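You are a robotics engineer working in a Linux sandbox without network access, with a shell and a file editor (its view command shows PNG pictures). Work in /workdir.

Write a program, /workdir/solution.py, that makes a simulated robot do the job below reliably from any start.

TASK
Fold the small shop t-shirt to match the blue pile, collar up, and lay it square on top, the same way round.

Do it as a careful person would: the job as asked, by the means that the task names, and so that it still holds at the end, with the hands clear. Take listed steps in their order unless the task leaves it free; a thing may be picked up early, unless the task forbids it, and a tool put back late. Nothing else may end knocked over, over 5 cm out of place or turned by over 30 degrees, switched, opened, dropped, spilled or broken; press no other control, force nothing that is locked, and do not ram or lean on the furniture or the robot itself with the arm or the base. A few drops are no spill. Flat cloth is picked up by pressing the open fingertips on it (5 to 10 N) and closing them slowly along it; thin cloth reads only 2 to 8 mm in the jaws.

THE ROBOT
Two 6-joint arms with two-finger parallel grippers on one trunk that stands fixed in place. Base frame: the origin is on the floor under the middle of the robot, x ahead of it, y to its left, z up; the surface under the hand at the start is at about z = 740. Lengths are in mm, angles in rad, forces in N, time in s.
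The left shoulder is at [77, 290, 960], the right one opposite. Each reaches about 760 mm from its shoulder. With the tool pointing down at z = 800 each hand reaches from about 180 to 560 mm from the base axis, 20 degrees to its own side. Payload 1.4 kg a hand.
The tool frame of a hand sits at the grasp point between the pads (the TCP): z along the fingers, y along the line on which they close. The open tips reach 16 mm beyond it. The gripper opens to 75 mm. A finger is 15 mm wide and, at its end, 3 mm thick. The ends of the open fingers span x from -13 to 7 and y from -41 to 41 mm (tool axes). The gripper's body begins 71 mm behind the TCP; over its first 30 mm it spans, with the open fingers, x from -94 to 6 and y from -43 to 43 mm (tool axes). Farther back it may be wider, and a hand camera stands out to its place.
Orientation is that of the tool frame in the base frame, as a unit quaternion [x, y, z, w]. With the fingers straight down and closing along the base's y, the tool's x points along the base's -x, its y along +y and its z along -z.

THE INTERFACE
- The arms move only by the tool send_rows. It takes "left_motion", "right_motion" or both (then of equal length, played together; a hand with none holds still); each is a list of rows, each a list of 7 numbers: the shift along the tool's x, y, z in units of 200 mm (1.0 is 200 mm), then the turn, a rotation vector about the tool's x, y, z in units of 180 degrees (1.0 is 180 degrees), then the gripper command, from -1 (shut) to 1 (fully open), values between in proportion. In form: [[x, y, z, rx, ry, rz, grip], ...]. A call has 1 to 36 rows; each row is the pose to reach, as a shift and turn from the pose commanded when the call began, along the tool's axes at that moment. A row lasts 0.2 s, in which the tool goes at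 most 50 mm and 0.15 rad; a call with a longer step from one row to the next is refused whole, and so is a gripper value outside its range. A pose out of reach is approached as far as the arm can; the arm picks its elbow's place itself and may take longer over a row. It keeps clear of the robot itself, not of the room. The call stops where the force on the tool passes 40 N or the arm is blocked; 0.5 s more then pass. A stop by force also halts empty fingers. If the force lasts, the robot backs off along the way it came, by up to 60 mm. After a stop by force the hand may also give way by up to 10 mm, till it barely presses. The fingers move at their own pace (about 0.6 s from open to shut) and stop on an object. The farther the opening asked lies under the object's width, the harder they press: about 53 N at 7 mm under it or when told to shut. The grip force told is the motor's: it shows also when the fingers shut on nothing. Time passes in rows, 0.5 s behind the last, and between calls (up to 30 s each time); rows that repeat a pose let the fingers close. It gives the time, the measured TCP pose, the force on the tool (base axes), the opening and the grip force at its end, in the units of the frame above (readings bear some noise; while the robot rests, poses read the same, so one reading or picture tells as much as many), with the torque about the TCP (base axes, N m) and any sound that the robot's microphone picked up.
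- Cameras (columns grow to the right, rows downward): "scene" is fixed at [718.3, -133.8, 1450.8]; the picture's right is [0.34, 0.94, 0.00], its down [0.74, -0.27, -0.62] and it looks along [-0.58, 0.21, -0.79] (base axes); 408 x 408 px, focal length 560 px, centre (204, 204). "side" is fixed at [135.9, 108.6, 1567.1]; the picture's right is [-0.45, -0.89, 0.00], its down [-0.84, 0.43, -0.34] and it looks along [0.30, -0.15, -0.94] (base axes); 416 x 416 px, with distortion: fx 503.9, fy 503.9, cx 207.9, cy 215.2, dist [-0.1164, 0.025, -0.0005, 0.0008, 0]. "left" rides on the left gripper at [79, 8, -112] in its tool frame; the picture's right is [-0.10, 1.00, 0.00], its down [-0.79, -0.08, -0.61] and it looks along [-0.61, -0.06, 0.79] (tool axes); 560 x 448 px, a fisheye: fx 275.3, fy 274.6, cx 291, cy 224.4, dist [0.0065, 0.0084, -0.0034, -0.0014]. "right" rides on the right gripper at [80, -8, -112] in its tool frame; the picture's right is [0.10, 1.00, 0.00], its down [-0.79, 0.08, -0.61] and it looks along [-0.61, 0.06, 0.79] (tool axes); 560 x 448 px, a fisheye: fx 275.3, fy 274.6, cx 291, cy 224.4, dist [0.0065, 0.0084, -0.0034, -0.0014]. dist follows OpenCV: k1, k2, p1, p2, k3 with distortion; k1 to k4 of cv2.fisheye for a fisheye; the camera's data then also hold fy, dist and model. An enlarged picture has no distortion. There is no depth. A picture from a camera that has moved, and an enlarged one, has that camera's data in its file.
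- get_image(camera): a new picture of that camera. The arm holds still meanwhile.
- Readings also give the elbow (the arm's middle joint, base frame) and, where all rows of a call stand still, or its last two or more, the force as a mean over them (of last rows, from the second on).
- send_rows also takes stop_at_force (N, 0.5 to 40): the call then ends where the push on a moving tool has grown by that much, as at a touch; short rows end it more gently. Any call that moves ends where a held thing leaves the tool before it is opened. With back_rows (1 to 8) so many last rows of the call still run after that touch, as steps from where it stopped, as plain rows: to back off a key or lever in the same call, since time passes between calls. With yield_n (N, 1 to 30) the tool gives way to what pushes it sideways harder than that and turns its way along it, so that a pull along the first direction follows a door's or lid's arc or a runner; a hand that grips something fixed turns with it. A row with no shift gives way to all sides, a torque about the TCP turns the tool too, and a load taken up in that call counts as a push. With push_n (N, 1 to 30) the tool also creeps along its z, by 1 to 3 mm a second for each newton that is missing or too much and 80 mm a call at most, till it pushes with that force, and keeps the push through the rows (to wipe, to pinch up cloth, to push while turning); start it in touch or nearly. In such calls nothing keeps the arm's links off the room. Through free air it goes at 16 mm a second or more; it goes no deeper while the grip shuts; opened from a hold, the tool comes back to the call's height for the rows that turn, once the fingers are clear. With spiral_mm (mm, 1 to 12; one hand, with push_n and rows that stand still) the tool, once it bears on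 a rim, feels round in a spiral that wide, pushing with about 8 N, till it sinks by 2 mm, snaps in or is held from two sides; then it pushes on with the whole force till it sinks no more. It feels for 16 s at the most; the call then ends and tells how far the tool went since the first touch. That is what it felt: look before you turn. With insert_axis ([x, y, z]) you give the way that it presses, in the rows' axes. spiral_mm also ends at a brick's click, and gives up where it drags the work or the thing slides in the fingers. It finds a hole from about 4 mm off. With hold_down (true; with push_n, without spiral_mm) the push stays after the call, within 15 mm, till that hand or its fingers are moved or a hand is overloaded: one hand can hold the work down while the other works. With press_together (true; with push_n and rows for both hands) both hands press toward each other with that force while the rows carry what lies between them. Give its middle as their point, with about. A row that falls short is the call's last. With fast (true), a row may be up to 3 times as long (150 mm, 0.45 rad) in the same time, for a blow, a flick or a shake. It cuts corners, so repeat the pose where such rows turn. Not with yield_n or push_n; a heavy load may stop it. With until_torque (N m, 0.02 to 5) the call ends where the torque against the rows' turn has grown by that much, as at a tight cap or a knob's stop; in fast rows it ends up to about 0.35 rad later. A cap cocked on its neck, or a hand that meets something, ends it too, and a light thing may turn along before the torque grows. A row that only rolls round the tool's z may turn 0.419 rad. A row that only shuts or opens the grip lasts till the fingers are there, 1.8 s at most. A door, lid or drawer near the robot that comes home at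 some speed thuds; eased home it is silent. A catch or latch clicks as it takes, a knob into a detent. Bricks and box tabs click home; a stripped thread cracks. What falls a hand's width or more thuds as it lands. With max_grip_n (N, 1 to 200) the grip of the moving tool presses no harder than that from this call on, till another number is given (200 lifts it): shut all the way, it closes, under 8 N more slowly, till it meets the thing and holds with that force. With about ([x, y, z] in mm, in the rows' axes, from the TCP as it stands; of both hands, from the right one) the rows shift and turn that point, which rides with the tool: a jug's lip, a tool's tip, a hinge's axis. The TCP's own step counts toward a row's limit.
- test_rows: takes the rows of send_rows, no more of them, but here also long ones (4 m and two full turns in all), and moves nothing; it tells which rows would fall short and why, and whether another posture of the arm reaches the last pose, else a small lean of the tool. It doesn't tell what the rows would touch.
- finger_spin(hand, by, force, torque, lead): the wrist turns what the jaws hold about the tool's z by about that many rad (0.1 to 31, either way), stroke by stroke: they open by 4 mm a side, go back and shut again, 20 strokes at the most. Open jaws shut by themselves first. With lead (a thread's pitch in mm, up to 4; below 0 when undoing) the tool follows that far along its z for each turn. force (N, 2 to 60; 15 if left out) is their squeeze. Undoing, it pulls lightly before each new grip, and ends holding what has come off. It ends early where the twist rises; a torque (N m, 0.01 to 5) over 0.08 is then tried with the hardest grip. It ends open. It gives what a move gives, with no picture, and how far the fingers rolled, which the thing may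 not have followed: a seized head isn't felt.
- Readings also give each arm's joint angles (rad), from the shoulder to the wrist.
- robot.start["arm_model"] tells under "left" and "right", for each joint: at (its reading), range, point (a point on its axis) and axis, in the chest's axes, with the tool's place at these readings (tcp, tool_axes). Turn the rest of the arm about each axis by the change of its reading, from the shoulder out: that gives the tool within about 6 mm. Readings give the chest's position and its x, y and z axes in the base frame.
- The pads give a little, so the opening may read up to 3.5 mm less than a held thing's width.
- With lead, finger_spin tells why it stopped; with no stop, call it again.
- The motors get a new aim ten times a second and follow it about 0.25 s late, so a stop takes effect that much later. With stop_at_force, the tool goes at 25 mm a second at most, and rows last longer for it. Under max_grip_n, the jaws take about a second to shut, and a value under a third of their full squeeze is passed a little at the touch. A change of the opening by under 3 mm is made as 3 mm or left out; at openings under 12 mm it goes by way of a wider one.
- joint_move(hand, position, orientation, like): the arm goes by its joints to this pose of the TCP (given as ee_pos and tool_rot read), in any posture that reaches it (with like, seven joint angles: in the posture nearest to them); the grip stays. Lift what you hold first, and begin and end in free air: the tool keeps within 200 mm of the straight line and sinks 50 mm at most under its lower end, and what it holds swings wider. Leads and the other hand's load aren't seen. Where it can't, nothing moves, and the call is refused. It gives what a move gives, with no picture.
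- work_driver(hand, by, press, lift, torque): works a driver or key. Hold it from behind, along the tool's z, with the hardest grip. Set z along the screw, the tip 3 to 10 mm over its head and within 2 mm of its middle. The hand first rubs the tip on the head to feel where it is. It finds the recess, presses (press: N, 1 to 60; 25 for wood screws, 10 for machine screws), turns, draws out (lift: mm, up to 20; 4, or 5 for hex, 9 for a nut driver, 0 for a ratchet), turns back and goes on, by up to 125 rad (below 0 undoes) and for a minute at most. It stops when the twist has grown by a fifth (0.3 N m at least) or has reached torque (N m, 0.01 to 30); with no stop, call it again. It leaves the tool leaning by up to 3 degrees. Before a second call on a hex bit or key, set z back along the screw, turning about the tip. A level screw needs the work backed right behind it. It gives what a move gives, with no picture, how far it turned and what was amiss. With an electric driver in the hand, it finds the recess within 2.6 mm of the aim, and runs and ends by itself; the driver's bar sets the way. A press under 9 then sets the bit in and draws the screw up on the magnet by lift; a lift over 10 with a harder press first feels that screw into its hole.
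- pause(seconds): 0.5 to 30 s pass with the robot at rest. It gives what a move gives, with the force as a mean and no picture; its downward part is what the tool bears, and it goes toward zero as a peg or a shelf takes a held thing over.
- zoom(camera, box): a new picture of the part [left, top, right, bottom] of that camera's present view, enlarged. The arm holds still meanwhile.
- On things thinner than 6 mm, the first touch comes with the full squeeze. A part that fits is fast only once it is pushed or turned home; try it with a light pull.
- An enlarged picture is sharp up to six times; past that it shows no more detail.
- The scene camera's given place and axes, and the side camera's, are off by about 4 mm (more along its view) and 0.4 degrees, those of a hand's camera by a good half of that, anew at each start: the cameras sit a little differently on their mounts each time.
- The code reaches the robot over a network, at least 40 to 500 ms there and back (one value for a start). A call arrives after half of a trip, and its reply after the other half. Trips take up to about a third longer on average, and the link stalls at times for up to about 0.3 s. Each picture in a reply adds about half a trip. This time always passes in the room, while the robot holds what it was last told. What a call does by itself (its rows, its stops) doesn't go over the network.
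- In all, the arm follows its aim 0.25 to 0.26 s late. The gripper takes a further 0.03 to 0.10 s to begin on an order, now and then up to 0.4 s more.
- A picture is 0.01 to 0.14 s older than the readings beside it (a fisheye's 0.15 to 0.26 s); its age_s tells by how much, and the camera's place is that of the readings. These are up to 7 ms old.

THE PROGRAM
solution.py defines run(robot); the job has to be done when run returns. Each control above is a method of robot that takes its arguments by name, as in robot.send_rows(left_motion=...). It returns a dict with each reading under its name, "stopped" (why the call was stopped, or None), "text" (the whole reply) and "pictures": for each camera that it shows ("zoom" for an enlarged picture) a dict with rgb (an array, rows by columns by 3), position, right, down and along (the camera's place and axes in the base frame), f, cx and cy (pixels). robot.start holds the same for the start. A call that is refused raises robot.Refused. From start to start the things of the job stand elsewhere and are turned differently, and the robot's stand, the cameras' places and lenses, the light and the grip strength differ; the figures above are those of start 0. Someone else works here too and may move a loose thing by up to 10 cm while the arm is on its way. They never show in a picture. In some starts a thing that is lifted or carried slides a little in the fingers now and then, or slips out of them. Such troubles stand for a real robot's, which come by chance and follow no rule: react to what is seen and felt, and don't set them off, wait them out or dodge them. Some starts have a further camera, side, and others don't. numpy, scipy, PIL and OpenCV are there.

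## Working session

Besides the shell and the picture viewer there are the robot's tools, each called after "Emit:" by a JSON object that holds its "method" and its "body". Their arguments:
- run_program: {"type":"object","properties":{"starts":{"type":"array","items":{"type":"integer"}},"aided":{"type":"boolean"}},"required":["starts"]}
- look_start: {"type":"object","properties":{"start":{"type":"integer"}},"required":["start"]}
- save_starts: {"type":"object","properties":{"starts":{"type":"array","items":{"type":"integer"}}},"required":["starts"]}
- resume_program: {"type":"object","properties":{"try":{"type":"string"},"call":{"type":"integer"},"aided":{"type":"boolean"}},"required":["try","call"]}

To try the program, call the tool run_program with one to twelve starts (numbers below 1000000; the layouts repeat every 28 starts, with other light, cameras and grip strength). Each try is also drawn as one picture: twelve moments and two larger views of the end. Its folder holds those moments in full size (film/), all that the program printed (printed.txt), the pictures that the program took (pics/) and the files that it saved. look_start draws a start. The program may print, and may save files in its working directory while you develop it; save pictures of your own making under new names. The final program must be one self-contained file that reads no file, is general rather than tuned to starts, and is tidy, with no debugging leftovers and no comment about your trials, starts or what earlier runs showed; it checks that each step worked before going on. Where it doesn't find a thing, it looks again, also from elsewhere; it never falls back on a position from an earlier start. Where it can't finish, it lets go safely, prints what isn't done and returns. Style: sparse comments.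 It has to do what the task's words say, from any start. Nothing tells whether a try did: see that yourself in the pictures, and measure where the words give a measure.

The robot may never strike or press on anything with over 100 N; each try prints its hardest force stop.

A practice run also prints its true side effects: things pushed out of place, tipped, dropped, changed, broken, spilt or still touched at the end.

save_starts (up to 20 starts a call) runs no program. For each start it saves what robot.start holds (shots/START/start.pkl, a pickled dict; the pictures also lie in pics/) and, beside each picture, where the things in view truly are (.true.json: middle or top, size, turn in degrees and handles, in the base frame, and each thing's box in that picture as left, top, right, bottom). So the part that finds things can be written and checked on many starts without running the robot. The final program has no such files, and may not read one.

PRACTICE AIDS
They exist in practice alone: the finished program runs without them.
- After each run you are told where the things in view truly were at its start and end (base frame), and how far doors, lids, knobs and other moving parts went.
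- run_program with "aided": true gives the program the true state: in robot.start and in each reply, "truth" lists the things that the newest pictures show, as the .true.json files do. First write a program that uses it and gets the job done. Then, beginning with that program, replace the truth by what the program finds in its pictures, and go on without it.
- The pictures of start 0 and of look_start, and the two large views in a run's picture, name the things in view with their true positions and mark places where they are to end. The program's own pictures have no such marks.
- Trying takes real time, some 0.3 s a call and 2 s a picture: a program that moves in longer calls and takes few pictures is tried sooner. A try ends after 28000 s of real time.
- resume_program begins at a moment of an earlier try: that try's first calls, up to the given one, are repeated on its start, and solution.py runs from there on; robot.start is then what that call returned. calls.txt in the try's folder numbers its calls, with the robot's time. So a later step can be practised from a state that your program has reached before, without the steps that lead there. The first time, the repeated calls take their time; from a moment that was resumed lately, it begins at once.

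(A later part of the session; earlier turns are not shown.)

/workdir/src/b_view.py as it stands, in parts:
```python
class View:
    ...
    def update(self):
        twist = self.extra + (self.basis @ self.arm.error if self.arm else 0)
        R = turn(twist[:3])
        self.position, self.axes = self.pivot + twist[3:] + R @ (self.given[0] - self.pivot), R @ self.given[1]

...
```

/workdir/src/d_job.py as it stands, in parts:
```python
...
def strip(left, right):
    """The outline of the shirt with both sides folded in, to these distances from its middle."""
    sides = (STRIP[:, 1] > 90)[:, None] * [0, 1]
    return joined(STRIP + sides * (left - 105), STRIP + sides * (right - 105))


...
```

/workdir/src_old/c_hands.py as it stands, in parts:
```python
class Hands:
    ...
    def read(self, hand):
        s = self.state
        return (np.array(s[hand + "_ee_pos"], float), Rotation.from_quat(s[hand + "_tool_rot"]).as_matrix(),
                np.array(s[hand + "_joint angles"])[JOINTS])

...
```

```bash
cd /workdir && cat src/b_view.py; cat src/dbg.py src/f1.py build.py
```

```text
class View:
    """A picture, its camera's pose, and which of its pixels show cloth or table."""

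    def __init__(self, picture, arm=None, q=None, extra=np.zeros(6)):
        self.picture, self.arm = picture, arm
        self.given = np.array(picture["position"], float), np.c_[picture["right"], picture["down"], picture["along"]]
        self.pivot, self.basis = self.given[0], None
        if arm:
            self.pivot, self.basis = arm.forward(q)[0], arm.basis(*arm.forward(q))
        self.extra = extra
        self.update()
        rgb = cv2.GaussianBlur(picture["rgb"].astype(np.float32), (0, 0), 0.8)
        self.blueness = (rgb[..., 2] - rgb[..., 0]) / (rgb.sum(2) + 15)
        self.blue = cv2.morphologyEx(np.uint8(self.blueness > 0.11), cv2.MORPH_OPEN, np.ones((3, 3), np.uint8))
        self.wood = np.uint8(self.blueness < -0.12)
        self.border = self.edges()
        red = rgb[..., 0] / (np.median(rgb[..., 0][self.blue > 0]) + 1 if self.blue.any() else 255)
        self.pale = np.uint8((red > 2) & (self.wood == 0))

    def update(self):
        twist = self.extra + (self.basis @ self.arm.error if self.arm else 0)
        R = turn(twist[:3])
        self.position, self.axes = self.pivot + twist[3:] + R @ (self.given[0] - self.pivot), R @ self.given[1]

    def project(self, points):
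        c = self.picture
        x, y, z = np.moveaxis((np.asarray(points, float) - self.position) @ self.axes, -1, 0)
        k = c.get("dist")
        if c.get("model") == "fisheye":
            r = np.hypot(x, y) + 1e-9
            t = np.arctan2(r, z)
            gain = t * np.polyval([*k[3::-1], 1], t * t) / r
            a, b, seen = x * gain, y * gain, t < 1.05
        else:
            a, b = x / np.maximum(z, 1e-3), y / np.maximum(z, 1e-3)
            r2 = a * a + b * b
            seen = (z > 0) & (r2 < 1.2)
            if k is not None:
                gain = np.polyval([k[4], k[1], k[0], 1], r2)
                a, b = (a * gain + 2 * k[2] * a * b + k[3] * (r2 + 2 * a * a),
                        b * gain + 2 * k[3] * a * b + k[2] * (r2 + 2 * b * b))
        return np.where(seen, c["cx"] + c["f"] * a, -99), np.where(seen, c["cy"] + c.get("fy", c["f"]) * b, -99)

    def rays(self, pixels):
        c = self.picture
        p = (pixels - [c["cx"], c["cy"]]) / [c["f"], c.get("fy", c["f"])]
        k = c.get("dist")
        if c.get("model") == "fisheye":
            t = r = np.linalg.norm(p, axis=1) + 1e-9
            for _ in range(5):
                t = r / np.polyval([*k[3::-1], 1], t * t)
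            return np.c_[p * (np.sin(t) / r)[:, None], np.cos(t)]
        if k is not None and len(p):
            p = cv2.undistortPoints(p[:, None], np.eye(3), np.array(k, float))[:, 0]
        d = np.c_[p, np.ones(len(p))]
        return d / np.linalg.norm(d, axis=1)[:, None]

    def on_plane(self, rays, z):
        d = rays @ self.axes.T
        return self.position + d * ((z - self.position[2]) / np.minimum(d[:, 2], -0.05))[:, None]

    def sample(self, image, points):
        u, v = self.project(points)
        return cv2.remap(image, np.float32(u - 0.5), np.float32(v - 0.5), cv2.INTER_LINEAR)

    def edges(self):
        """Rays to the border between cloth and table, and to points just outside it."""
        s, kernel = self.blueness, np.ones((7, 7), np.uint8)
        near = (cv2.dilate(self.blue, kernel) & cv2.dilate(self.wood, kernel)).astype(bool)
        slope = np.dstack(np.gradient(cv2.GaussianBlur(s, (0, 0), 1.5))[::-1])
        pixels, outward = [], []
        for dx, dy in ((1, 0), (0, 1)):
            a, b = s[:-1, :-1], s[dy:s.shape[0] - 1 + dy, dx:s.shape[1] - 1 + dx]
            y, x = np.nonzero((a * b < 0) & near[:-1, :-1])
            pixels.append(np.c_[x, y] + 0.5 + np.outer(a[y, x] / (a[y, x] - b[y, x]), [dx, dy]))
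            outward.append(-slope[y, x])
        pixels, outward = np.vstack(pixels)[::2], np.vstack(outward)[::2]
        outward /= np.linalg.norm(outward, axis=1)[:, None] + 1e-9
        return self.rays(pixels), self.rays(pixels + outward[:, ::-1] * [1, -1])

    def ground_edges(self, z):
        """Border points on the plane z, their outward normals, the sight's slope along these, and a pixel's size."""
        rays, along = self.border
        points = self.on_plane(rays, z)
        tangent = (self.on_plane(along, z) - points)[:, :2]
        normals = tangent[:, ::-1] * [1, -1] / (np.linalg.norm(tangent, axis=1)[:, None] + 1e-9)
        sight = points - self.position
        slope = -(sight[:, :2] * normals).sum(1) / sight[:, 2]
        return points, normals, slope, np.linalg.norm(sight, axis=1) / self.picture["f"] * np.hypot(1, slope)


class Map:
    """The plane z from above, as the votes of several views: above 0 cloth, below 0 table."""

    LOW, HIGH = np.array([60.0, -900.0]), np.array([960.0, 900.0])

    def __init__(self, views, z, cell, ignore=None):
        self.cell = cell
        x, y = np.meshgrid(*[np.arange(a, b, cell) for a, b in zip(self.LOW, self.HIGH)], indexing="ij")
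        self.points = np.dstack([x, y, np.full(x.shape, z)])
        self.votes, total = np.zeros(x.shape), np.zeros(x.shape)
        for view in views:
            sight = self.points - view.position
            weight = sight[..., 2] ** 2 / (sight ** 2).sum(2) ** 2 * view.picture["f"] ** 2
            vote = view.sample(np.float32(view.blue) - view.wood, self.points)
            self.votes += weight * vote
            total += weight * np.abs(vote)
        self.votes /= total + 1e-3
        if ignore is not None:
            self.votes[self.inside(ignore)] = 0

    def square(self, half):
        return np.ones((int(half / self.cell) * 2 + 1,) * 2, np.uint8)

    def inside(self, polygon):
        return filled((polygon - self.LOW) / self.cell, self.votes.shape) > 0

    def agreement(self, polygon, spot, radius):
        """How well the votes along the polygon's border, near the spot, bear it out, from -1 to 1."""
        inside = self.inside(polygon)
        band = cv2.morphologyEx(np.uint8(inside), cv2.MORPH_GRADIENT, self.square(35)) > 0
        near = np.linalg.norm(self.points[..., :2] - spot[:2], axis=2) < radius
        votes = (self.votes * (2 * inside - 1))[band & near]
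        return votes.sum() / (np.abs(votes).sum() + 20)

    def search(self, polygon, angles):
        """The frame in which the polygon matches the cloth best, and how well, from -1 to 1."""
        middle = (polygon.min(0) + polygon.max(0)) / 2
        half = int((np.linalg.norm(polygon - middle, axis=1).max() + 40) / self.cell)
        best = None, -1
        for angle in angles:
            shape = filled((polygon - middle) @ spin(angle).T / self.cell + half, (2 * half + 1,) * 2)
            kernel = np.float32(2 * shape) - cv2.dilate(shape, self.square(40))
            score = cv2.filter2D(self.votes, -1, kernel / np.abs(kernel).sum(), borderType=cv2.BORDER_CONSTANT)
            i = np.unravel_index(score.argmax(), score.shape)
            if score[i] > best[1]:
                best = Frame(Frame(self.points[i], angle)(*-middle), angle), score[i]
        return best


class Edges:
    """The border of cloth in several views, taken as a roll of this radius that lies at height z."""

    def __init__(self, views, z=CLOTH, radius=0.0, least_slope=-2.5, spot=np.zeros(2), within=np.inf):
        points, normals, slope, blur = map(np.concatenate, zip(*(v.ground_edges(z + radius) for v in views)))
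        near = np.linalg.norm(points[:, :2] - spot[:2], axis=1) < within
        keep = near & (slope > least_slope) & (slope < 2.5) & (blur < 8)
        self.points = (points[:, :2] - normals * (radius * (np.hypot(1, slope) - 1))[:, None])[keep]
        self.normals, self.blur = normals[keep], np.hypot(blur, radius * slope)[keep]

    def fit(self, shape, frame, spread, size=(), size_spread=(), gates=(14, 10, 7, 5, 3, 3)):
        """Refine the frame and the size parameters of the polygon shape(*size)."""
        def polygon(x):
            return Frame(x[:2], x[2]).place(shape(*x[3:]))
        start, prior = np.r_[frame.origin, frame.angle, size], np.r_[spread, spread, spread / 2, size_spread]
        x = start
        for gate in gates:
            k, t, distance, facing = nearest_sides(self.points, self.normals, polygon(x))
            scale = np.hypot(gate, self.blur)
            weight = (distance < 4 * scale) / (1 + (distance / scale) ** 2) / (5 * scale) ** 2
            misses = np.array([((self.points - p[k] - t[:, None] * (np.roll(p, -1, 0) - p)[k]) * facing).sum(1)
                               for p in map(polygon, np.vstack([x, x + 0.1 * np.eye(len(x))]))])
            J = (misses[1:] - misses[0]) / 0.1
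            gradient = J * weight @ misses[0] + (x - start) / prior ** 2
            x = x - np.linalg.solve(J * weight @ J.T + np.diag(prior ** -2.0), gradient)
        return Frame(x[:2], x[2]), x[3:]

    def reach(self, frame, near, far):
        """How far along u the middle of the border that faces that way lies, between near and far."""
        u, v = frame.local(self.points).T
        keep = (self.normals @ spin(frame.angle)[:, 0] > 0.5) & (u > near) & (u < far) & (np.abs(v) < 80)
        if keep.sum() < 5:
            return None
        order = np.argsort(u[keep])
        weight = np.cumsum(self.blur[keep][order] ** -2.0)
        return u[keep][order][np.searchsorted(weight, weight[-1] / 2)]


class Shirt:
    """The outline of the flat shirt, from the hem's corner round to the middle of the neck."""

    NECK = [(490, 70), (503, 56), (490, 35), (485, 0)]
    TYPICAL = np.array([(0, 182), (294, 183), (279, 219), (383, 283), (452, 168), *NECK], float)

    def __init__(self, frame):
        self.frame, self.half = frame, self.TYPICAL.copy()

    def outline(self):
        return joined(self.half, self.half)


def print_place(views, frame, z):
    """Where the print lies on a folded shirt, in its frame; None if there is none to be seen."""
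    grid = np.dstack(np.meshgrid(np.arange(-92, 93, 4.0), np.arange(-92, 93, 4.0)))
    points = np.dstack([frame.place(grid), np.full(grid.shape[:2], z)])
    pale, blue = (sum(v.sample(np.float32(getattr(v, kind)), points) for v in views) for kind in ("pale", "blue"))
    marked = pale > 0.4 * np.maximum(pale + blue, 1)
    return grid[marked].mean(0) if marked.sum() > 15 else None


def joined(left, right):
    return np.vstack([left, right[-2::-1] * [1, -1]])


def rectangle(length, width):
    return np.array([(-1, 1), (1, 1), (1, -1), (-1, -1)]) * [length / 2, width / 2]


def filled(polygon, shape):
    return cv2.fillPoly(np.zeros(shape, np.uint8), [np.int32(polygon[:, ::-1].round())], 1)


def nearest_sides(points, normals, polygon):
    """For each point the nearest side that faces its way: index, fraction along, distance, normal."""
    sides = np.roll(polygon, -1, 0) - polygon
    facing = sides[:, ::-1] * [-1, 1] / np.linalg.norm(sides, axis=1)[:, None]
    offset = points[:, None] - polygon
    t = np.clip((offset * sides).sum(2) / (sides ** 2).sum(1), 0, 1)
    distance = np.linalg.norm(offset - t[..., None] * sides, axis=2) + 1e3 * (normals @ facing.T < 0.6)
    k = distance.argmin(1)
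    rows = np.arange(len(k))
    return k, t[rows, k], distance[rows, k], facing[k]


def calibrate(shirt, views, arms):
    """Fit the shirt's place and shape and the errors of arms and cameras to the outlines seen."""
    n, m = len(shirt.half), len(Arm.PRIOR)
    first_view = 5 + 2 * n + 2 * m
    free = np.full((n, 2), 4.0)
    free[0, 0] = free[-1, 1] = 0.01
    prior = np.r_[500, 500, 1, 0.05, 0.05, free.ravel(), Arm.PRIOR, Arm.PRIOR,
                  np.concatenate([[0.005] * 3 + [1.5] * 3 if v.arm else [0.005] * 3 + [3] * 3 for v in views])]
    x, guess = np.zeros(len(prior)), shirt.frame
    vertex = np.r_[np.arange(n), np.arange(n - 2, -1, -1)]
    mirror = np.c_[np.ones(2 * n - 1), np.where(np.arange(2 * n - 1) < n, 1, -1)]
    slots = {arm: slice(5 + 2 * n + i * m, 5 + 2 * n + (i + 1) * m) for i, arm in enumerate(arms.values())}
    for gate in (40, 30, 20, 12, 8, 5, 3, 2, 2, 2, None):
        shirt.frame = Frame(guess.origin + x[:2], guess.angle + np.degrees(x[2]))
        shirt.half = Shirt.TYPICAL * (1 + x[3:5]) + x[5:5 + 2 * n].reshape(n, 2)
        for arm, slot in slots.items():
            arm.error = x[slot].copy()
        for i, view in enumerate(views):
            view.extra = x[first_view + 6 * i:first_view + 6 * i + 6].copy()
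            view.update()
        if gate is None:
            return shirt
        H, g = np.diag(prior ** -2.0), -x / prior ** 2
        polygon, R = shirt.outline(), spin(shirt.frame.angle)
        for i, view in enumerate(views):
            points, normals, _, blur = view.ground_edges(CLOTH)
            local = shirt.frame.local(points)
            k, t, distance, facing = nearest_sides(local, normals @ R, polygon)
            miss = ((local - polygon[k]) * facing).sum(1)
            J = np.zeros((len(k), len(x)))
            normal = facing @ R.T
            J[:, :2], J[:, 2] = -normal, local[:, 1] * facing[:, 0] - local[:, 0] * facing[:, 1]
            for end, share in ((k, 1 - t), ((k + 1) % len(polygon), t)):
                pull = -facing * mirror[end] * share[:, None]
                J[:, 3:5] += pull * Shirt.TYPICAL[vertex[end]]
                for axis in (0, 1):
                    J[np.arange(len(k)), 5 + 2 * vertex[end] + axis] += pull[:, axis]
            sight = points - view.position
            push = np.c_[normal, -(sight[:, :2] * normal).sum(1) / sight[:, 2]]
            twist = np.c_[np.cross(points - view.pivot, push), push]
            J[:, first_view + 6 * i:first_view + 6 * i + 6] = twist
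            if view.arm:
                J[:, slots[view.arm]] = twist @ view.basis
            scale = np.hypot(gate, blur)
            weight = (distance < 4 * scale) / (1 + (distance / scale) ** 2) / (5 * scale) ** 2
            H, g = H + J.T @ (J * weight[:, None]), g - J.T @ (weight * miss)
        x = x + np.linalg.solve(H, g)

import os, pickle, time, traceback
np.set_printoptions(precision=1, suppress=True, linewidth=170)
T0 = time.time(); LOGF = open("log.txt", "w"); REC = []; TAG = ["start"]
def log(*a): print(*a, file=LOGF, flush=True)
def variant():
    if "VAR" in os.environ: return int(os.environ["VAR"])
    return int(os.path.basename(os.getcwd())[:3]) - int(open("/workdir/base.txt").read())
def start_number(): return int(os.getcwd().split("start")[1]) if "start" in os.getcwd() else 0
class Spy:
    def __init__(s, r): s.r = r; s.start = r.start; s.Refused = r.Refused; s.n = 0; s.truth = {}; s.note(r.start)
    def note(s, o):
        for t in o.get("truth") or []:
            s.truth["shirt" if "small" in t["name"] else "pile%d" % (t["centre"][2] > 760)] = t
    def __getattr__(s, name):
        def call(**k):
            o = getattr(s.r, name)(**k); s.n += 1
            if o.get("pictures"): s.note(o)
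            if o.get("stopped"): log("  !!", s.n, o["stopped"][:200])
            ex = [l for l in o["text"].split("\n") if l and not l.startswith(("left_", "right_", "time_s", "chest", "stopped", "taken", "pictures", "stops so far")) and "joints allow" not in l]
            if ex and name != "get_image": log("  >>", s.n, ex)
            return o
        return call
def fr(F): return None if F is None else f"({F.origin[0]:.0f},{F.origin[1]:.0f})@{F.angle:.1f}"
def show(H, tag, hs=HANDS):
    for h in hs:
        p, R = H.tip(h); g, G = H.aim(h); c = H.arms[h].tip(H.command[h])[0]
        log(f"  {tag} #{H.robot.n} t={H.state['time_s']:.0f}/{time.time()-T0:.0f} {h[0]} tip={p.round()} err={(p-g).round()} cmd={(c-p).round()} rerr={np.degrees(turn_between(G,R)).round()} F={np.array(H.state[h+'_contact_force']).round()} w={H.width(h)}")
def after(cls, name, f):
    old = getattr(cls, name)
    def new(s, *a, **k):
        try: r = old(s, *a, **k)
        except Exception as e: f(s, e, *a); raise
        f(s, r, *a); return r
    setattr(cls, name, new)
def _view(H, v, cam, *_):
    if isinstance(v, Exception): return
    REC.append(dict(tag=TAG[0], cam=cam, picture={**v.picture, "rgb": cv2.imencode(".jpg", v.picture["rgb"], [1, 95])[1]}, view=v, n=H.robot.n, truth=dict(H.robot.truth)))
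def dump():
    pickle.dump([{**{k: x for k, x in r.items() if k != "view"}, "position": r["view"].position, "axes": r["view"].axes} for r in REC], open("rec.pkl", "wb"))
after(Hands, "view", _view)
after(Hands, "press", lambda H, r, hs, *a: show(H, f"press {r or ''}", hs))
after(Job, "clear", lambda J, r: log("  CLEAR", r or ""))
after(Hands, "creep", lambda H, r, h, *a: log("  creep", (H.tip(h)[0] - H.aim(h)[0]).round(), r or ""))
_mi = Missed.__init__
def _init(s, *a): _mi(s, *a); log("  MISSED", str(a[0])[:120])
Missed.__init__ = _init
after(Hands, "settle", lambda H, r, hs, *a: TAG[0] == "11" and show(H, "settle", hs))
after(Hands, "close", lambda H, r, hs, *a: show(H, f"close {r or ''}", hs))
after(Hands, "slide", lambda H, r, p, *a: log("  slide", [(p[h][-1][0][:2].round(), (H.aim(h)[0] - p[h][-1][0])[:2].round()) for h in p]))
after(Job, "carry", lambda J, r, p, *a: show(J.hands, "carry", p))
after(Job, "refit", lambda J, r, v, o, F, spot, *a: log(f"  refit pic{len(REC)}", spot, F(*spot)[:2].round(), "->", r if isinstance(r, Exception) else f"{F.local(r[0](*spot)).round()-spot} {r[0].angle-F.angle:.1f} {r[1].round()}"))
after(Map, "agreement", lambda M, r, *a: log(f"  agree {r:.2f}"))
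after(Map, "search", lambda M, r, *a: log(f"  search {fr(r[0])} {r[1]:.2f}"))
after(Job, "find_packet", lambda J, r: log(f"  packet pic{len(REC)}", fr(J.packet), J.size))
_leg = Hands.leg
def leg(arm, start, tip, R, opening=None):
    s = arm.strain(np.array(tip, float), R)
    if s > 6: log("  strain", round(s, 1), np.array(tip).round(), "q", np.degrees(arm.solve(np.array(tip, float), R)).round())
    return _leg(arm, start, tip, R, opening)
Hands.leg = staticmethod(leg)
def save_state(J, k):
    pickle.dump(dict(n=J.hands.robot.n, err={h: J.arms[h].error for h in HANDS}, hands={a: getattr(J.hands, a) for a in ("command", "goal", "opening")},
                     job={a: (("F", x.origin, x.angle) if isinstance(x, Frame) else x) for a, x in J.__dict__.items() if a not in ("hands", "arms")}), open(f"state{k}.pkl", "wb"))
    if k == 0: pickle.dump(J.hands.robot.start, open("start.pkl", "wb"))
def load_state(robot, run, k):
    spy = Spy(robot); spy.start = {**pickle.load(open(f"/workdir/runs/{run}/start.pkl", "rb")), **{a: x for a, x in robot.start.items() if a != "pictures"}}
    J = Job(spy); d = pickle.load(open(f"/workdir/runs/{run}/state{k}.pkl", "rb"))
    for h in HANDS: J.arms[h].error = d["err"][h]
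    J.hands.__dict__.update(d["hands"])
    J.__dict__.update({a: Frame(*x[1:]) if isinstance(x, tuple) and x[0] == "F" else x for a, x in d["job"].items()})
    return J
def play(J, first=0, last=99):
    for k, (name, step, recover) in enumerate(J.steps()):
        if not first <= k <= last: continue
        TAG[0] = f"{k}"; log(f"== {k} {name}")
        try: J.attempt(step, recover)
        except Exception as e:
            log("FAILED", traceback.format_exc()[-400:]); print("failed", name, repr(e))
            if k == 12 and "shirt" in J.hands.robot.truth: log("   FINAL", final(J.hands.robot.truth)); save_state(J, k); dump(); return
            TAG[0] = "fail"; J.glance(*HANDS); J.clear(); J.look(J.hands.tip("left")[0] * [1, 0, 1]); dump(); return
        log(f"-- {k} call {J.hands.robot.n} t={J.hands.state['time_s']:.0f}/{time.time()-T0:.0f} pics {len(REC)} shirt", fr(J.shirt), "packet", fr(J.packet), "pile", fr(J.pile))
        t = J.hands.robot.truth.get("shirt")
        if t and 3 <= k <= 5: log("   truth", t["top_z"], J.shirt.local(np.array(t["own_corners"] + [t["neck"]])).round().ravel())
        if t and k == 12: log("   FINAL", final(J.hands.robot.truth))
        save_state(J, k); dump()
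def measure(t):
    """Truth of a folded shirt in its own frame."""
    c = np.array(t["corners"])[:, :2]; neck = np.array(t["neck"][:2]); mid = c.mean(0)
    m = (c + np.roll(c, -1, 0)) / 2; k = np.linalg.norm(m - neck, axis=1).argmin()
    a = heading(m[k] - m[k - 2]); F = Frame(mid, a)
    return F, f"true {fr(F)} size {np.linalg.norm(m[k]-m[k-2]):.0f}x{np.linalg.norm(m[k-1]-m[k-3]):.0f} neck {F.local(neck).round()} hem {F.local(np.array(t['own_corners'])[:2]).round().ravel()} z {t['centre'][2]:.0f} top {t['top_z']:.0f}"
after(Job, "find_packet", lambda J, r: "shirt" in J.hands.robot.truth and log("  ", measure(J.hands.robot.truth["shirt"])[1]))

def final(tr):
    t, p = tr["shirt"], tr["pile1"]; P = Frame(p["centre"], p["yaw"] + 90); F, txt = measure(t); c = P.local(np.array(t["corners"]))
    return f"pile {fr(P)} off {P.local(F.origin).round()} turn {wrap(F.angle - P.angle):.0f} u {c[:,0].min():.0f}..{c[:,0].max():.0f} v {c[:,1].min():.0f}..{c[:,1].max():.0f} {txt}"

after(Job, "scoop", lambda J, r, *a: log("  grip", r if isinstance(r, Exception) else r.round(), "size", J.size, "before", measure(J.hands.robot.truth["shirt"])[1] if "shirt" in J.hands.robot.truth else ""))
after(Edges, "reach", lambda E, r, *a: log("  reach", r if r is None else round(r)))
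_pp = print_place
def print_place(*a):
    r = _pp(*a); log("  print", r); return r

after(Job, "let_go", lambda J, r, *a: log("  let go", r or ""))

def run(robot):
    log("base")
    play(Job(Spy(robot)))
import sys
# usage: build.py part part ...
open('solution.py','w').write(''.join(open(f'src/{f}.py').read() for f in ['a_base','b_view','c_hands','d_job','dbg']+sys.argv[1:]))
```

```bash
cd /workdir && cat judge.py piles.py sum.sh st.py slv.py && ls runs | tail -30 && ls runs/060_start620 runs/060_start620/film
```

```text
# judge.py RUN [starts]: rectified last views of an unaided run
from ov import *
import json
from piles import PILES
run=sys.argv[1]; ims=[]
for d in sorted(glob.glob(f'/workdir/runs/{run}_*')):
    n=d.split('start')[1]
    if sys.argv[2:] and n not in sys.argv[2:]: continue
    fs=sorted(glob.glob(d+'/pics/*_right.png'),key=lambda f:int(os.path.basename(f).split('_')[0]))[-3:]
    c,y=PILES[int(n)%28]; F=Frame(c,y+90)
    for f in fs:
        p=json.load(open(f[:-3]+'json')); p['rgb']=cv2.imread(f)[:,:,::-1].copy(); v=View(p)
        ims.append(label(orth([v],F,800,(-175,175,-175,175),1.1,0),n))
sheet(ims,6)
PILES={2:((336,-332),-64),4:((469,-550),-103),5:((371,-360),-81),6:((378,-468),-93),9:((354,-467),-93),10:((410,-412),-79),11:((338,-439),-101),12:((414,-458),-87),13:((482,-500),-87),16:((440,-368),-98),17:((375,-475),-78),18:((316,-448),-77)}
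date; for d in runs/$1_*; do echo "${d##*t} $(head -1 $d/log.txt) $(grep -h '  grip' $d/log.txt | cut -c3-19)"; grep -h FINAL $d/log.txt | sed 's/.*off/    off/; s/true[^ ]* [^ ]*//; s/hem.*z/z/'; grep -h -E 'MISSED|FAILED|>>' $d/log.txt | grep -v 'left the tool' | cut -c1-120; done
# st.py RUN stage [starts]: overhead mosaics of a stage for all starts of a run
from ov import *
run,stage=sys.argv[1:3]; ims=[]; cols=4
for d in sorted(glob.glob(f'/workdir/runs/{run}_*')):
    n=d.split('start')[1]
    if sys.argv[3:] and n not in sys.argv[3:]: continue
    R=pickle.load(open(d+'/rec.pkl','rb')); name=os.path.basename(d)
    def of(tag): return [r for r in R if r['tag']==str(tag)]
    def hands(rs): return [load(r) for r in rs if r['cam'] in HANDS]
    try:
      if stage=='strip':
        im=orth(hands(of(5))[-2:],state(name,5)['shirt'],748,(-25,525,-140,140),1.0); cols=6
      elif stage=='side':
        im=orth(hands(of(3))[-1:],state(name,3)['shirt'],748,(-25,525,-140,140),1.0); cols=6
      elif stage=='packet':
        im=orth(hands(of(9))[:2],state(name,7)['packet'],760,(-160,160,-150,150),.8)
      elif stage=='turned':
        im=orth(hands(of(9))[-2:],state(name,9)['packet'],760,(-160,160,-150,150),.8)
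      elif stage[:3]=='end':
        p=R[-1]['truth']['pile1'] if 'pile1' in R[-1]['truth'] else None
        F=Frame(p['centre'],p['yaw']+90) if p else state(name,8)['pile']
        im=orth(hands(of(stage[3:] or 12)),F,795,(-170,170,-170,170),.85,0)
        cv2.rectangle(im,(int((170-107.5)/.85),int((170-122)/.85)),(int((170+107.5)/.85),int((170+122)/.85)),(0,255,255),1)
      else:
        tag,k=stage.split(':'); im=raw(of(tag)[int(k)],330)
    except Exception as e: print(n,repr(e)); im=np.zeros((50,50,3),np.uint8)
    ims.append(label(im,f'{n} L{int(n)%28} '+open(d+'/log.txt').readline().strip()[:40]))
sheet(ims,cols)
from ov import *
def measure(t):
    c = np.array(t["corners"])[:, :2]; neck = np.array(t["neck"][:2]); mid = c.mean(0)
    m = (c + np.roll(c, -1, 0)) / 2; k = np.linalg.norm(m - neck, axis=1).argmin()
    return Frame(mid, heading(m[k] - m[k - 2]))
for run in sys.argv[1:]:
  for d in sorted(glob.glob(f'runs/{run}_*')):
    R=pickle.load(open(d+'/rec.pkl','rb')); name=os.path.basename(d); out=name[-3:]
    t=[r for r in R if r['tag']=='5'][-1]['truth']['shirt']; out+=' strip '+str(state(name,5)['shirt'].local(np.array(t['own_corners'][2:])).round().astype(int).ravel())
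    for tag,i in (('9',0),('9',-1),('12',-1)):
        t=[r for r in R if r['tag']==tag][i]['truth']['shirt']; out+=' '+str(measure(t).local(np.array(t['own_corners'][2:])).round().astype(int).ravel())
    print(out)
059_start603
059_start607
059_start610
059_start612
059_start613
059_start615
060_start618
060_start620
060_start621
060_start622
060_start625
060_start626
060_start627
060_start628
060_start629
060_start632
060_start633
060_start634
061_start612
062_start612
063_start612
064_start612
065_start612
066_start595
067_start595
068_start595
069_start595
070_start595
071_start612
072_start612
runs/060_start620:
calls.txt
film
film.png
pics
printed.txt
solution.py

runs/060_start620/film:
00_0s.png
01_28s.png
02_57s.png
03_82s.png
04_107s.png
05_145s.png
06_184s.png
07_239s.png
08_285s.png
09_336s.png
10_429s.png
11_460s.png
```

```bash
cd /workdir && python3 - <<'E'
s=open('piles.py').read().strip()
s+="\nPILES.update({0:((320,-364),-66),1:((424,-450),-70),3:((462,-398),-114),7:((553,-400),-82),8:((442,-535),-88),14:((424,-470),-61),15:((416,-401),-114),19:((534,-435),-108),22:((314,-455),-109),24:((373,-378),-81),25:((496,-420),-118),27:((510,-421),-115)})\n"
open('piles.py','w').write(s)
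E
cat ov.py; python3 st.py 059 end; ls runs/059_*
```

```text
import pickle,sys,glob,os
exec(open('/workdir/src/a_base.py').read()+open('/workdir/src/b_view.py').read())
from tile import tile
np.set_printoptions(precision=1,suppress=True,linewidth=170)
def load(r):
    p=dict(r['picture'])
    if p['rgb'].ndim<3: p['rgb']=cv2.imdecode(p['rgb'],1)
    v=View(p); v.position,v.axes=r['position'],r['axes']; return v
def rec(d): return pickle.load(open(sorted(glob.glob(f'/workdir/runs/{d}'))[-1]+'/rec.pkl','rb'))
def label(im,t): cv2.putText(im,t,(4,14),0,.45,(0,0,0),3); cv2.putText(im,t,(4,14),0,.45,(255,255,255),1); return im
def orth(vs,F,z,box,res,grid=50):
    """Mosaic of views on plane z in frame F; box=(u0,u1,v0,v1), u up."""
    U,V=np.meshgrid(np.arange(box[1],box[0],-res),np.arange(box[3],box[2],-res),indexing='ij')
    P=np.dstack([F.place(np.dstack([U,V])),np.full(U.shape,z)]); out=np.zeros(U.shape+(3,),np.uint8); best=np.zeros(U.shape)
    for v in vs:
        s=P-v.position; w=s[...,2]**2/(s**2).sum(2)**2*v.picture['f']**2
        ok=v.sample(np.float32(v.blue|v.wood|v.pale),P)>.3
        im=v.sample(v.picture['rgb'],P); w=w*(ok+.01)*(im.sum(2)>0)
        g=np.median(v.picture['rgb'][v.blue>0],0) if v.blue.any() else np.array([60,90,130])
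        im=np.uint8(np.clip(im*(np.array([65,100,150])/g),0,255))
        out[w>best]=im[w>best]; best=np.maximum(w,best)
    out=out[:,:,::-1].copy()
    if grid:
      for x in range(-1000,1000,grid):
        for y in range(-1000,1000,grid): cv2.circle(out,(int((box[3]-y)/res),int((box[1]-x)/res)),1,(0,255,255) if y else (0,0,255),-1)
    return out
def sheet(ims,c,out='/workdir/v/t.png'):
    H=max(i.shape[0] for i in ims); W=max(i.shape[1] for i in ims)
    ims=[cv2.copyMakeBorder(i,0,H-i.shape[0],0,W-i.shape[1]+2,cv2.BORDER_CONSTANT) for i in ims]
    while len(ims)%c: ims.append(ims[0]*0)
    cv2.imwrite(out,np.vstack([np.hstack(ims[i:i+c]) for i in range(0,len(ims),c)]))
def raw(r,H):
    im=load(r).picture['rgb'][:,:,::-1]; s=H/im.shape[0]; return cv2.resize(im,None,fx=s,fy=s,interpolation=cv2.INTER_AREA)
def state(d,k):
    j=pickle.load(open(sorted(glob.glob(f'/workdir/runs/{d}'))[-1]+f'/state{k}.pkl','rb'))['job']
    return {a:Frame(*x[1:]) if isinstance(x,tuple) and x[0]=='F' else x for a,x in j.items()}
if __name__=='__main__':
    # ov.py cols H RUN:i,j ... (raw pictures, 1-based)
    ims=[]
    for a in sys.argv[3:]:
        d,ks=a.split(':'); R=rec(d)
        for k in ks.split(','):
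            r=R[int(k)-1 if int(k)>0 else int(k)]; ims.append(label(raw(r,int(sys.argv[2])),f"{d[-8:]} {k} s{r['tag']} {r['cam']}"))
    sheet(ims,int(sys.argv[1]))
runs/059_start588:
calls.txt
film
film.png
log.txt
pics
printed.txt
rec.pkl
solution.py
start.pkl
state0.pkl
state1.pkl
state10.pkl
state11.pkl
state12.pkl
state2.pkl
state3.pkl
state4.pkl
state5.pkl
state6.pkl
state7.pkl
state8.pkl
state9.pkl

runs/059_start589:
calls.txt
film
film.png
log.txt
pics
printed.txt
rec.pkl
solution.py
start.pkl
state0.pkl
state1.pkl
state10.pkl
state11.pkl
state12.pkl
state2.pkl
state3.pkl
state4.pkl
state5.pkl
state6.pkl
state7.pkl
state8.pkl
state9.pkl

runs/059_start591:
calls.txt
film
film.png
log.txt
pics
printed.txt
rec.pkl
solution.py
start.pkl
state0.pkl
state1.pkl
state10.pkl
state11.pkl
state12.pkl
state2.pkl
state3.pkl
state4.pkl
state5.pkl
state6.pkl
state7.pkl
state8.pkl
state9.pkl

runs/059_start595:
calls.txt
film
film.png
log.txt
pics
printed.txt
rec.pkl
solution.py
start.pkl
state0.pkl
state1.pkl
state10.pkl
state11.pkl
state12.pkl
state2.pkl
state3.pkl
state4.pkl
state5.pkl
state6.pkl
state7.pkl
state8.pkl
state9.pkl

runs/059_start596:
calls.txt
film
film.png
log.txt
pics
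printed.txt
rec.pkl
solution.py
start.pkl
state0.pkl
state1.pkl
state10.pkl
state11.pkl
state12.pkl
state2.pkl
state3.pkl
state4.pkl
state5.pkl
state6.pkl
state7.pkl
state8.pkl
state9.pkl

runs/059_start602:
calls.txt
film
film.png
log.txt
pics
printed.txt
rec.pkl
solution.py
start.pkl
state0.pkl
state1.pkl
state10.pkl
state11.pkl
state12.pkl
state2.pkl
state3.pkl
state4.pkl
state5.pkl
state6.pkl
state7.pkl
state8.pkl
state9.pkl

runs/059_start603:
calls.txt
film
film.png
log.txt
pics
printed.txt
rec.pkl
solution.py
start.pkl
state0.pkl
state1.pkl
state10.pkl
state11.pkl
state12.pkl
state2.pkl
state3.pkl
state4.pkl
state5.pkl
state6.pkl
state7.pkl
state8.pkl
state9.pkl

runs/059_start607:
calls.txt
film
film.png
log.txt
pics
printed.txt
rec.pkl
solution.py
start.pkl
state0.pkl
state1.pkl
state10.pkl
state11.pkl
state12.pkl
state2.pkl
state3.pkl
state4.pkl
state5.pkl
state6.pkl
state7.pkl
state8.pkl
state9.pkl

runs/059_start610:
calls.txt
film
film.png
log.txt
pics
printed.txt
rec.pkl
solution.py
start.pkl
state0.pkl
state1.pkl
state10.pkl
state11.pkl
state12.pkl
state2.pkl
state3.pkl
state4.pkl
state5.pkl
state6.pkl
state7.pkl
state8.pkl
state9.pkl

runs/059_start612:
calls.txt
film
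film.png
log.txt
pics
printed.txt
rec.pkl
solution.py
start.pkl
state0.pkl
state1.pkl
state10.pkl
state11.pkl
state12.pkl
state2.pkl
state3.pkl
state4.pkl
state5.pkl
state6.pkl
state7.pkl
state8.pkl
state9.pkl

runs/059_start613:
calls.txt
film
film.png
log.txt
pics
printed.txt
rec.pkl
solution.py
start.pkl
state0.pkl
state1.pkl
state10.pkl
state11.pkl
state12.pkl
state2.pkl
state3.pkl
state4.pkl
state5.pkl
state6.pkl
state7.pkl
state8.pkl
state9.pkl

runs/059_start615:
calls.txt
film
film.png
log.txt
pics
printed.txt
rec.pkl
solution.py
start.pkl
state0.pkl
state1.pkl
state10.pkl
state11.pkl
state12.pkl
state2.pkl
state3.pkl
state4.pkl
state5.pkl
state6.pkl
state7.pkl
state8.pkl
state9.pkl
```

View /workdir/v/t.png

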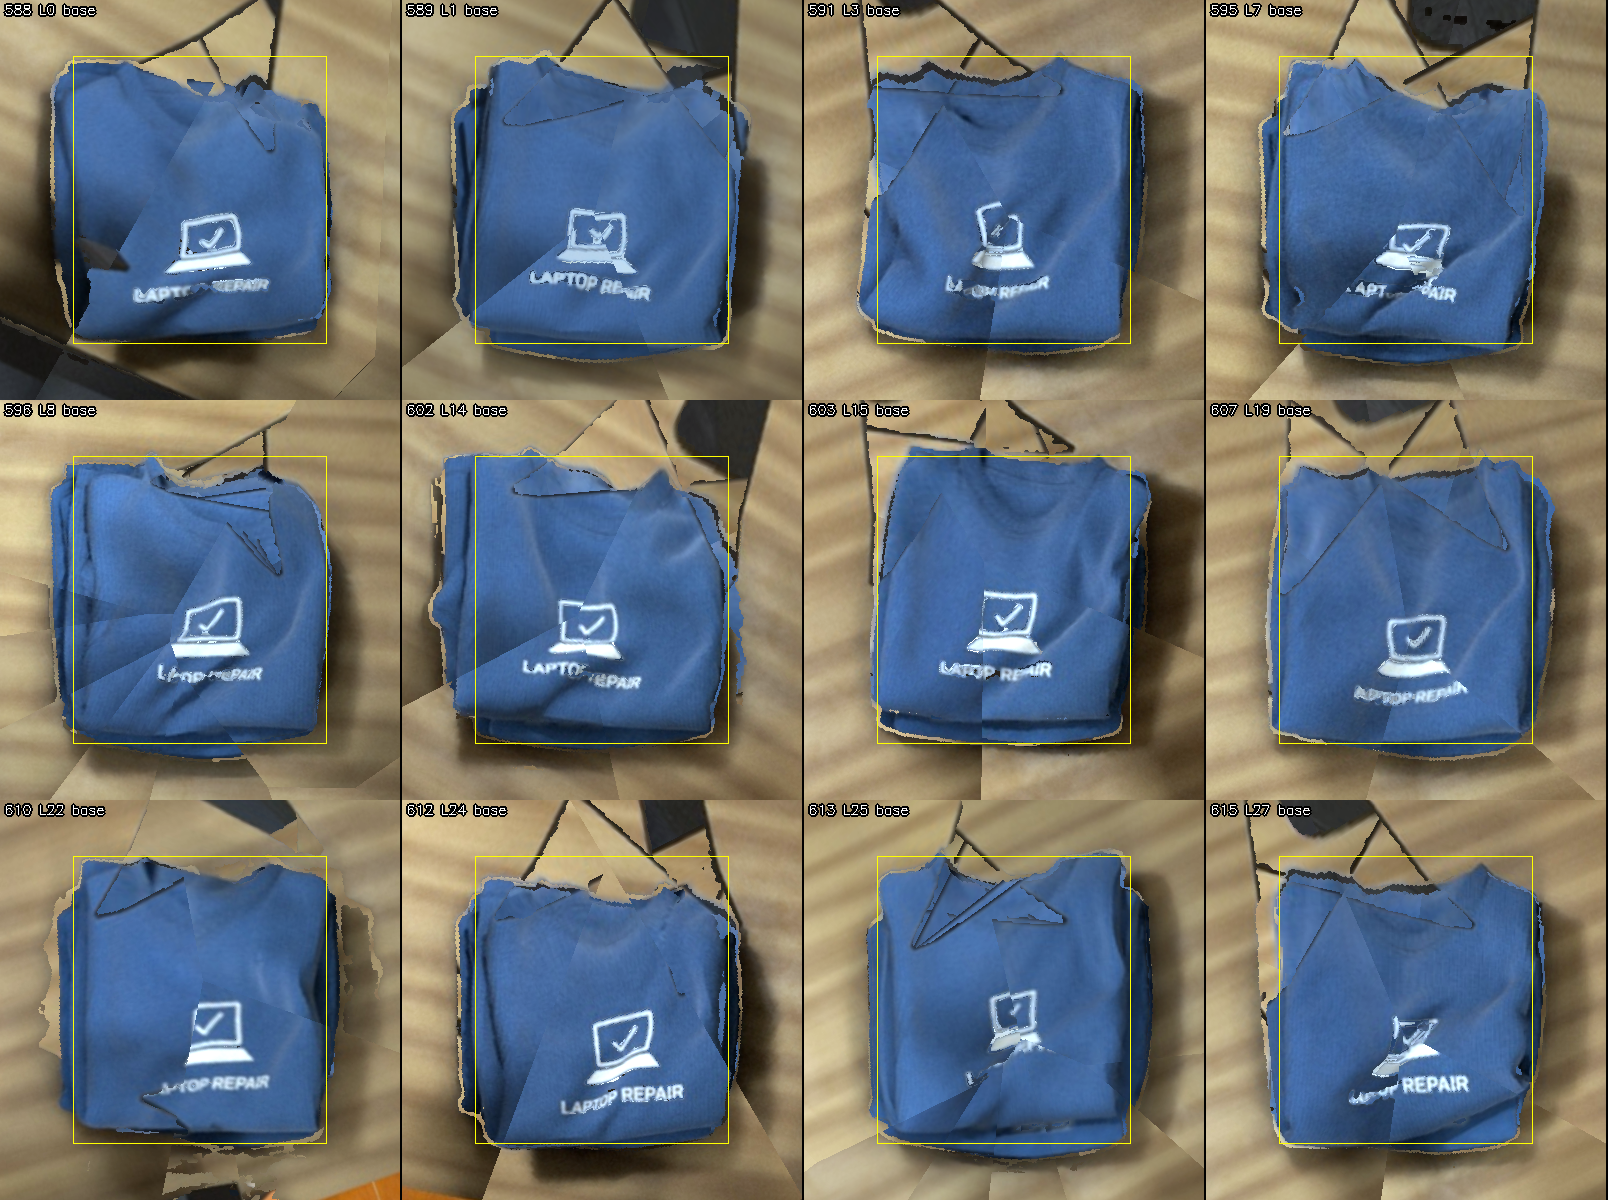

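```bash
cd /workdir && sh sum.sh 059; for d in runs/059_*; do echo ${d##*t} $(grep -h '   true' $d/log.txt | sed 's/.* z / z /'); done; cat src/g4.py; cat sv.py
```

```text
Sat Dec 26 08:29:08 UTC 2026
588 base grip [-37. -65.] 
    off [-5. 10.] turn 3 u -114..106 v -98..116  size 203x204 neck [104.  -4.] z 795 top 823
589 base grip [-23. -72.] 
    off [ 2. -6.] turn -6 u -111..125 v -123..112  size 212x213 neck [111.   9.] z 793 top 815
591 base grip the fingers 
grip [ 27. -65.] 
    off [5. 6.] turn -4 u -110..118 v -107..123  size 210x215 neck [102.  15.] z 794 top 823
  MISSED the fingers have no hold of the cloth
595 base grip [ -1. -72.] 
    off [2. 3.] turn -6 u -115..129 v -113..109  size 215x202 neck [101.  -6.] z 795 top 823
596 base grip [ -8. -60.] 
    off [4. 4.] turn 1 u -104..112 v -99..103  size 211x192 neck [105. -20.] z 796 top 824
  MISSED the shirt's print does not lie over the pile's
  MISSED the shirt's print does not lie over the pile's
  MISSED the shirt's print does not lie over the pile's
FAILED Traceback (most recent call last):
602 base grip [-40. -63.] 
    off [ 4. 13.] turn -2 u -109..127 v -103..125  size 206x223 neck [106. -13.] z 794 top 822
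603 base grip [ -2. -70.] 
    off [10.  1.] turn -7 u -102..135 v -122..115  size 212x211 neck [109.  -8.] z 794 top 821
607 base grip [ 24. -66.] 
    off [4. 6.] turn -3 u -106..119 v -106..117  size 219x212 neck [107. -13.] z 793 top 827
610 base grip [-16. -62.] 
    off [ 5. -1.] turn -1 u -105..123 v -104..100  size 216x200 neck [104.  -6.] z 795 top 822
612 base grip [-22. -61.] 
    off [-6. -1.] turn 2 u -117..109 v -101..101  size 205x196 neck [93. -7.] z 797 top 825
613 base grip [ 20. -62.] 
    off [10.  8.] turn 2 u -109..136 v -88..112  size 221x192 neck [112.  -4.] z 793 top 816
  MISSED the shirt's print does not lie over the pile's
  MISSED the shirt's print does not lie over the pile's
  MISSED the shirt's print does not lie over the pile's
FAILED Traceback (most recent call last):
615 base grip [ 22. -65.] 
    off [-1.  5.] turn 2 u -120..99 v -107..122  size 192x216 neck [101. -14.] z 796 top 824
588 z 753 top 783 z 752 top 782 z 752 top 780 z 751 top 775
589 z 752 top 777 z 751 top 771 z 751 top 773 z 751 top 772
591 z 753 top 786 z 752 top 785 z 752 top 783 z 752 top 783 z 752 top 783
595 z 752 top 781 z 751 top 777 z 751 top 776 z 751 top 776
596 z 754 top 783 z 753 top 775 z 753 top 779 z 753 top 775
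602 z 753 top 781 z 752 top 774 z 752 top 775 z 752 top 773
603 z 753 top 781 z 753 top 778 z 752 top 777 z 752 top 776
607 z 752 top 780 z 752 top 779 z 752 top 776 z 751 top 775
610 z 753 top 776 z 753 top 777 z 752 top 774 z 752 top 774
612 z 754 top 783 z 753 top 779 z 752 top 777 z 752 top 780
613 z 754 top 798 z 753 top 777 z 752 top 774 z 752 top 774
615 z 754 top 784 z 753 top 781 z 752 top 782 z 752 top 774

def snap(J, tag, cams=("left", "right")):
    TAG[0] = tag; H = J.hands
    for c in cams:
        if c in HANDS: H.view(c)
        elif c in J.mounts: H.view(c, J.mounts[c])
    show(H, tag, ["right"]); t = H.robot.truth["shirt"]; p = H.robot.truth["pile1"]; P = Frame(p["centre"], p["yaw"] + 90)
    c = np.array(t["corners"] + t["own_corners"] + [t["neck"]])
    log("    pts", np.c_[P.local(c), c[:, 2]].round().astype(int).tolist())
def watch(J):
    H = J.hands; p = np.array([470., 90, 850]); yaw = heading(J.pile(0, 100) - p)
    H.go({"left": (p, attitude(yaw, 45), 75)})
def release(J, lean=0):
    H, hand, P = J.hands, "right", J.pile; arm = J.arms[hand]
    away = H.tip(hand)[0] + 50 * toward(P.angle - 90)
    H.send({hand: [(H.command[hand], 30)] * 2})
    H.follow({hand: [arm.easy(away, P.angle, lean), (*arm.easy(away + 90 * UP, P.angle), 50)]}, 100)
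def towed(J, climb, snaps=(), lean=0):
    H, hand = J.hands, "right"; arm = J.arms[hand]; climb = np.array(climb, float)
    grip = J.scoop(hand)
    way = J.tow(J.packet, grip)[0]
    places = np.array([F(*grip) for F in way])
    left = np.r_[np.cumsum(np.linalg.norm(np.diff(places, axis=0), axis=1)[::-1])[::-1], 0]
    def pose(back):
        z, lean = (np.interp(back, climb[:, 0], column) for column in climb.T[1:])
        x, y, angle = (np.interp(-back, -left, column) for column in (*places.T[:2], [F.angle for F in way]))
        return arm.easy(np.array([x, y, z]), angle, lean)
    J.carry({hand: [pose(back) for back in (*np.arange(left[0] - 15, 270, -50), 250)]}, rest=1)
    if snaps: watch(J)
    for back in climb[climb[:, 0] < 250][::-1, 0]:
        H.creep(hand, *pose(back))
        if back in snaps: snap(J, f"b{back:.0f}")
    H.settle([hand]); release(J, lean)
def hung(J, path, snaps=(), spot=-10, lean=0):
    """path: (back, z, lean) along the pile's v"""
    H, hand = J.hands, "right"; arm = J.arms[hand]
    J.towing_spot = lambda F: (0, spot)
    grip = J.scoop(hand); K = J.packet; P = Frame(J.pile(*AIM), J.pile.angle)
    b, z, l = path[0]
    def pose(b, z, l): return arm.easy(P(grip[0], grip[1] + b, z), P.angle, l)
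    J.carry({hand: [arm.easy(K(grip[0], grip[1] - 10, 800), K.angle, 30), arm.easy(K(grip[0], grip[1] - 10, 870), K.angle, 20), arm.easy(K(grip[0], grip[1] - 10, z), K.angle, l), pose(b, z, l)]}, rest=1)
    if snaps: watch(J)
    for b, z, l in path:
        H.creep(hand, *pose(b, z, l))
        if b in snaps: snap(J, f"b{b:.0f}")
    H.settle([hand]); release(J, lean)
BASE = CLIMB.tolist()
L1 = [(0,800,5),(12,815,5),(45,825,5),(85,830,5),(130,835,5),(180,840,5),(215,840,5),(250,835,10),(330,790,25)]
L2 = [(0,800,5),(12,808,5),(45,812,5),(85,815,5),(130,818,5),(180,820,0),(215,820,0),(250,815,5),(330,785,20)]
M1 = [(0,800,5),(12,826,8),(45,848,10),(85,865,12),(130,878,12),(180,882,12),(215,872,15),(250,865,22),(330,800,30)]
M2 = [(0,800,5),(15,835,8),(45,865,10),(85,885,12),(130,895,12),(180,890,12),(215,875,15),(250,865,22),(330,800,30)]
def pat(J, spots):
    H, P = J.hands, J.pile; arm = J.arms["right"]
    for u, v in spots:
        H.follow({"right": [(*arm.easy(P(u, v, z), P.angle), 0) for z in (850, 800)]}, 120, rest=1); show(H, "pat", ["right"])
        H.go({"right": arm.easy(P(u, v, 850), P.angle)})
VARS = [
    ("059_start612", "base", lambda J: towed(J, BASE, (180, 130, 85, 0))),
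    ("059_start612", "hung", lambda J: hung(J, [(200, 975, 5), (160, 960, 8), (130, 930, 10), (85, 890, 12), (45, 850, 12), (12, 820, 8), (0, 800, 5)], (200, 130, 85, 0))),
    ("059_start612", "lean", lambda J: towed(J, [(b, z, 30 if b > 300 else 60) for b, z, l in BASE], (180, 130, 85, 0), 50)),
    ("059_start612", "840", lambda J: towed(J, L1, (130,))),
    ("059_start612", "820", lambda J: towed(J, L2, (130,))),
    ("059_start595", "base", lambda J: towed(J, BASE, (180, 130, 85, 0))),
    ("059_start595", "840", lambda J: towed(J, L1, (180, 130, 85, 0))),
    ("059_start595", "820", lambda J: towed(J, L2, (130,))),
    ("059_start595", "M1", lambda J: towed(J, M1)),
    ("059_start595", "M2", lambda J: towed(J, M2)),
    ("059_start612", "M1", lambda J: towed(J, M1)),
    ("059_start612", "M2", lambda J: towed(J, M2)),
]
def run(robot):
    name, label, f = VARS[variant()]; log(name[-3:], label)
    J = load_state(robot, name, 10); TAG[0] = "11"
    f(J)
    TAG[0] = "12"; J.pile_views(); log("   FINAL", final(J.hands.robot.truth))
    J.alone("right", J.lookout("right", J.pile(0, 0), 180, 930)); pat(J, [(70, -80), (10, -85), (-60, -80)])
    TAG[0] = "13"; J.pile_views(); log("   FINAL", final(J.hands.robot.truth)); dump()
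# sv.py RUN...: rectified snapshots of a transfer (side and left cameras) and the end
from ov import *
ims=[]
def persp(v,target,f,W=300,H=240):
    z=unit(target-v.position); x=unit(np.cross(z,UP)); y=np.cross(z,x); d=np.linalg.norm(target-v.position)
    a,b=np.meshgrid(np.arange(W)-W/2,np.arange(H)-H/2); P=target+(a[...,None]*x+b[...,None]*y)*f
    im=v.sample(v.picture['rgb'],P); g=np.median(v.picture['rgb'][v.blue>0],0) if v.blue.any() else np.array([60,90,130])
    return np.uint8(np.clip(im*(np.array([65,100,150])/g),0,255))[:,:,::-1].copy()
cams=sys.argv[1].split(',')
for d in sys.argv[2:]:
    R=rec(d+'_*'); p=R[-1]['truth']['pile1']; F=Frame(p['centre'],p['yaw']+90)
    for cam in cams:
        rs=[r for r in R if r['tag'][0]=='b' and r['cam']==cam] if cam!='end' else [r for r in R if r['tag'] in ('12','13')]
        row=[label(persp(load(r),F(0,0 if cam=='end' else 50,800),1.1 if cam=='end' else 1.4),f"{d} {r['tag']} {r['cam']}") for r in rs]
        ims+=row+[np.zeros((240,300,3),np.uint8)]*((3 if cam=='end' else 4)-len(row))
sheet(ims,3 if cams==['end'] and len(sys.argv)<5 else 6 if cams==['end'] else 7 if 'end' in cams else 4)
```

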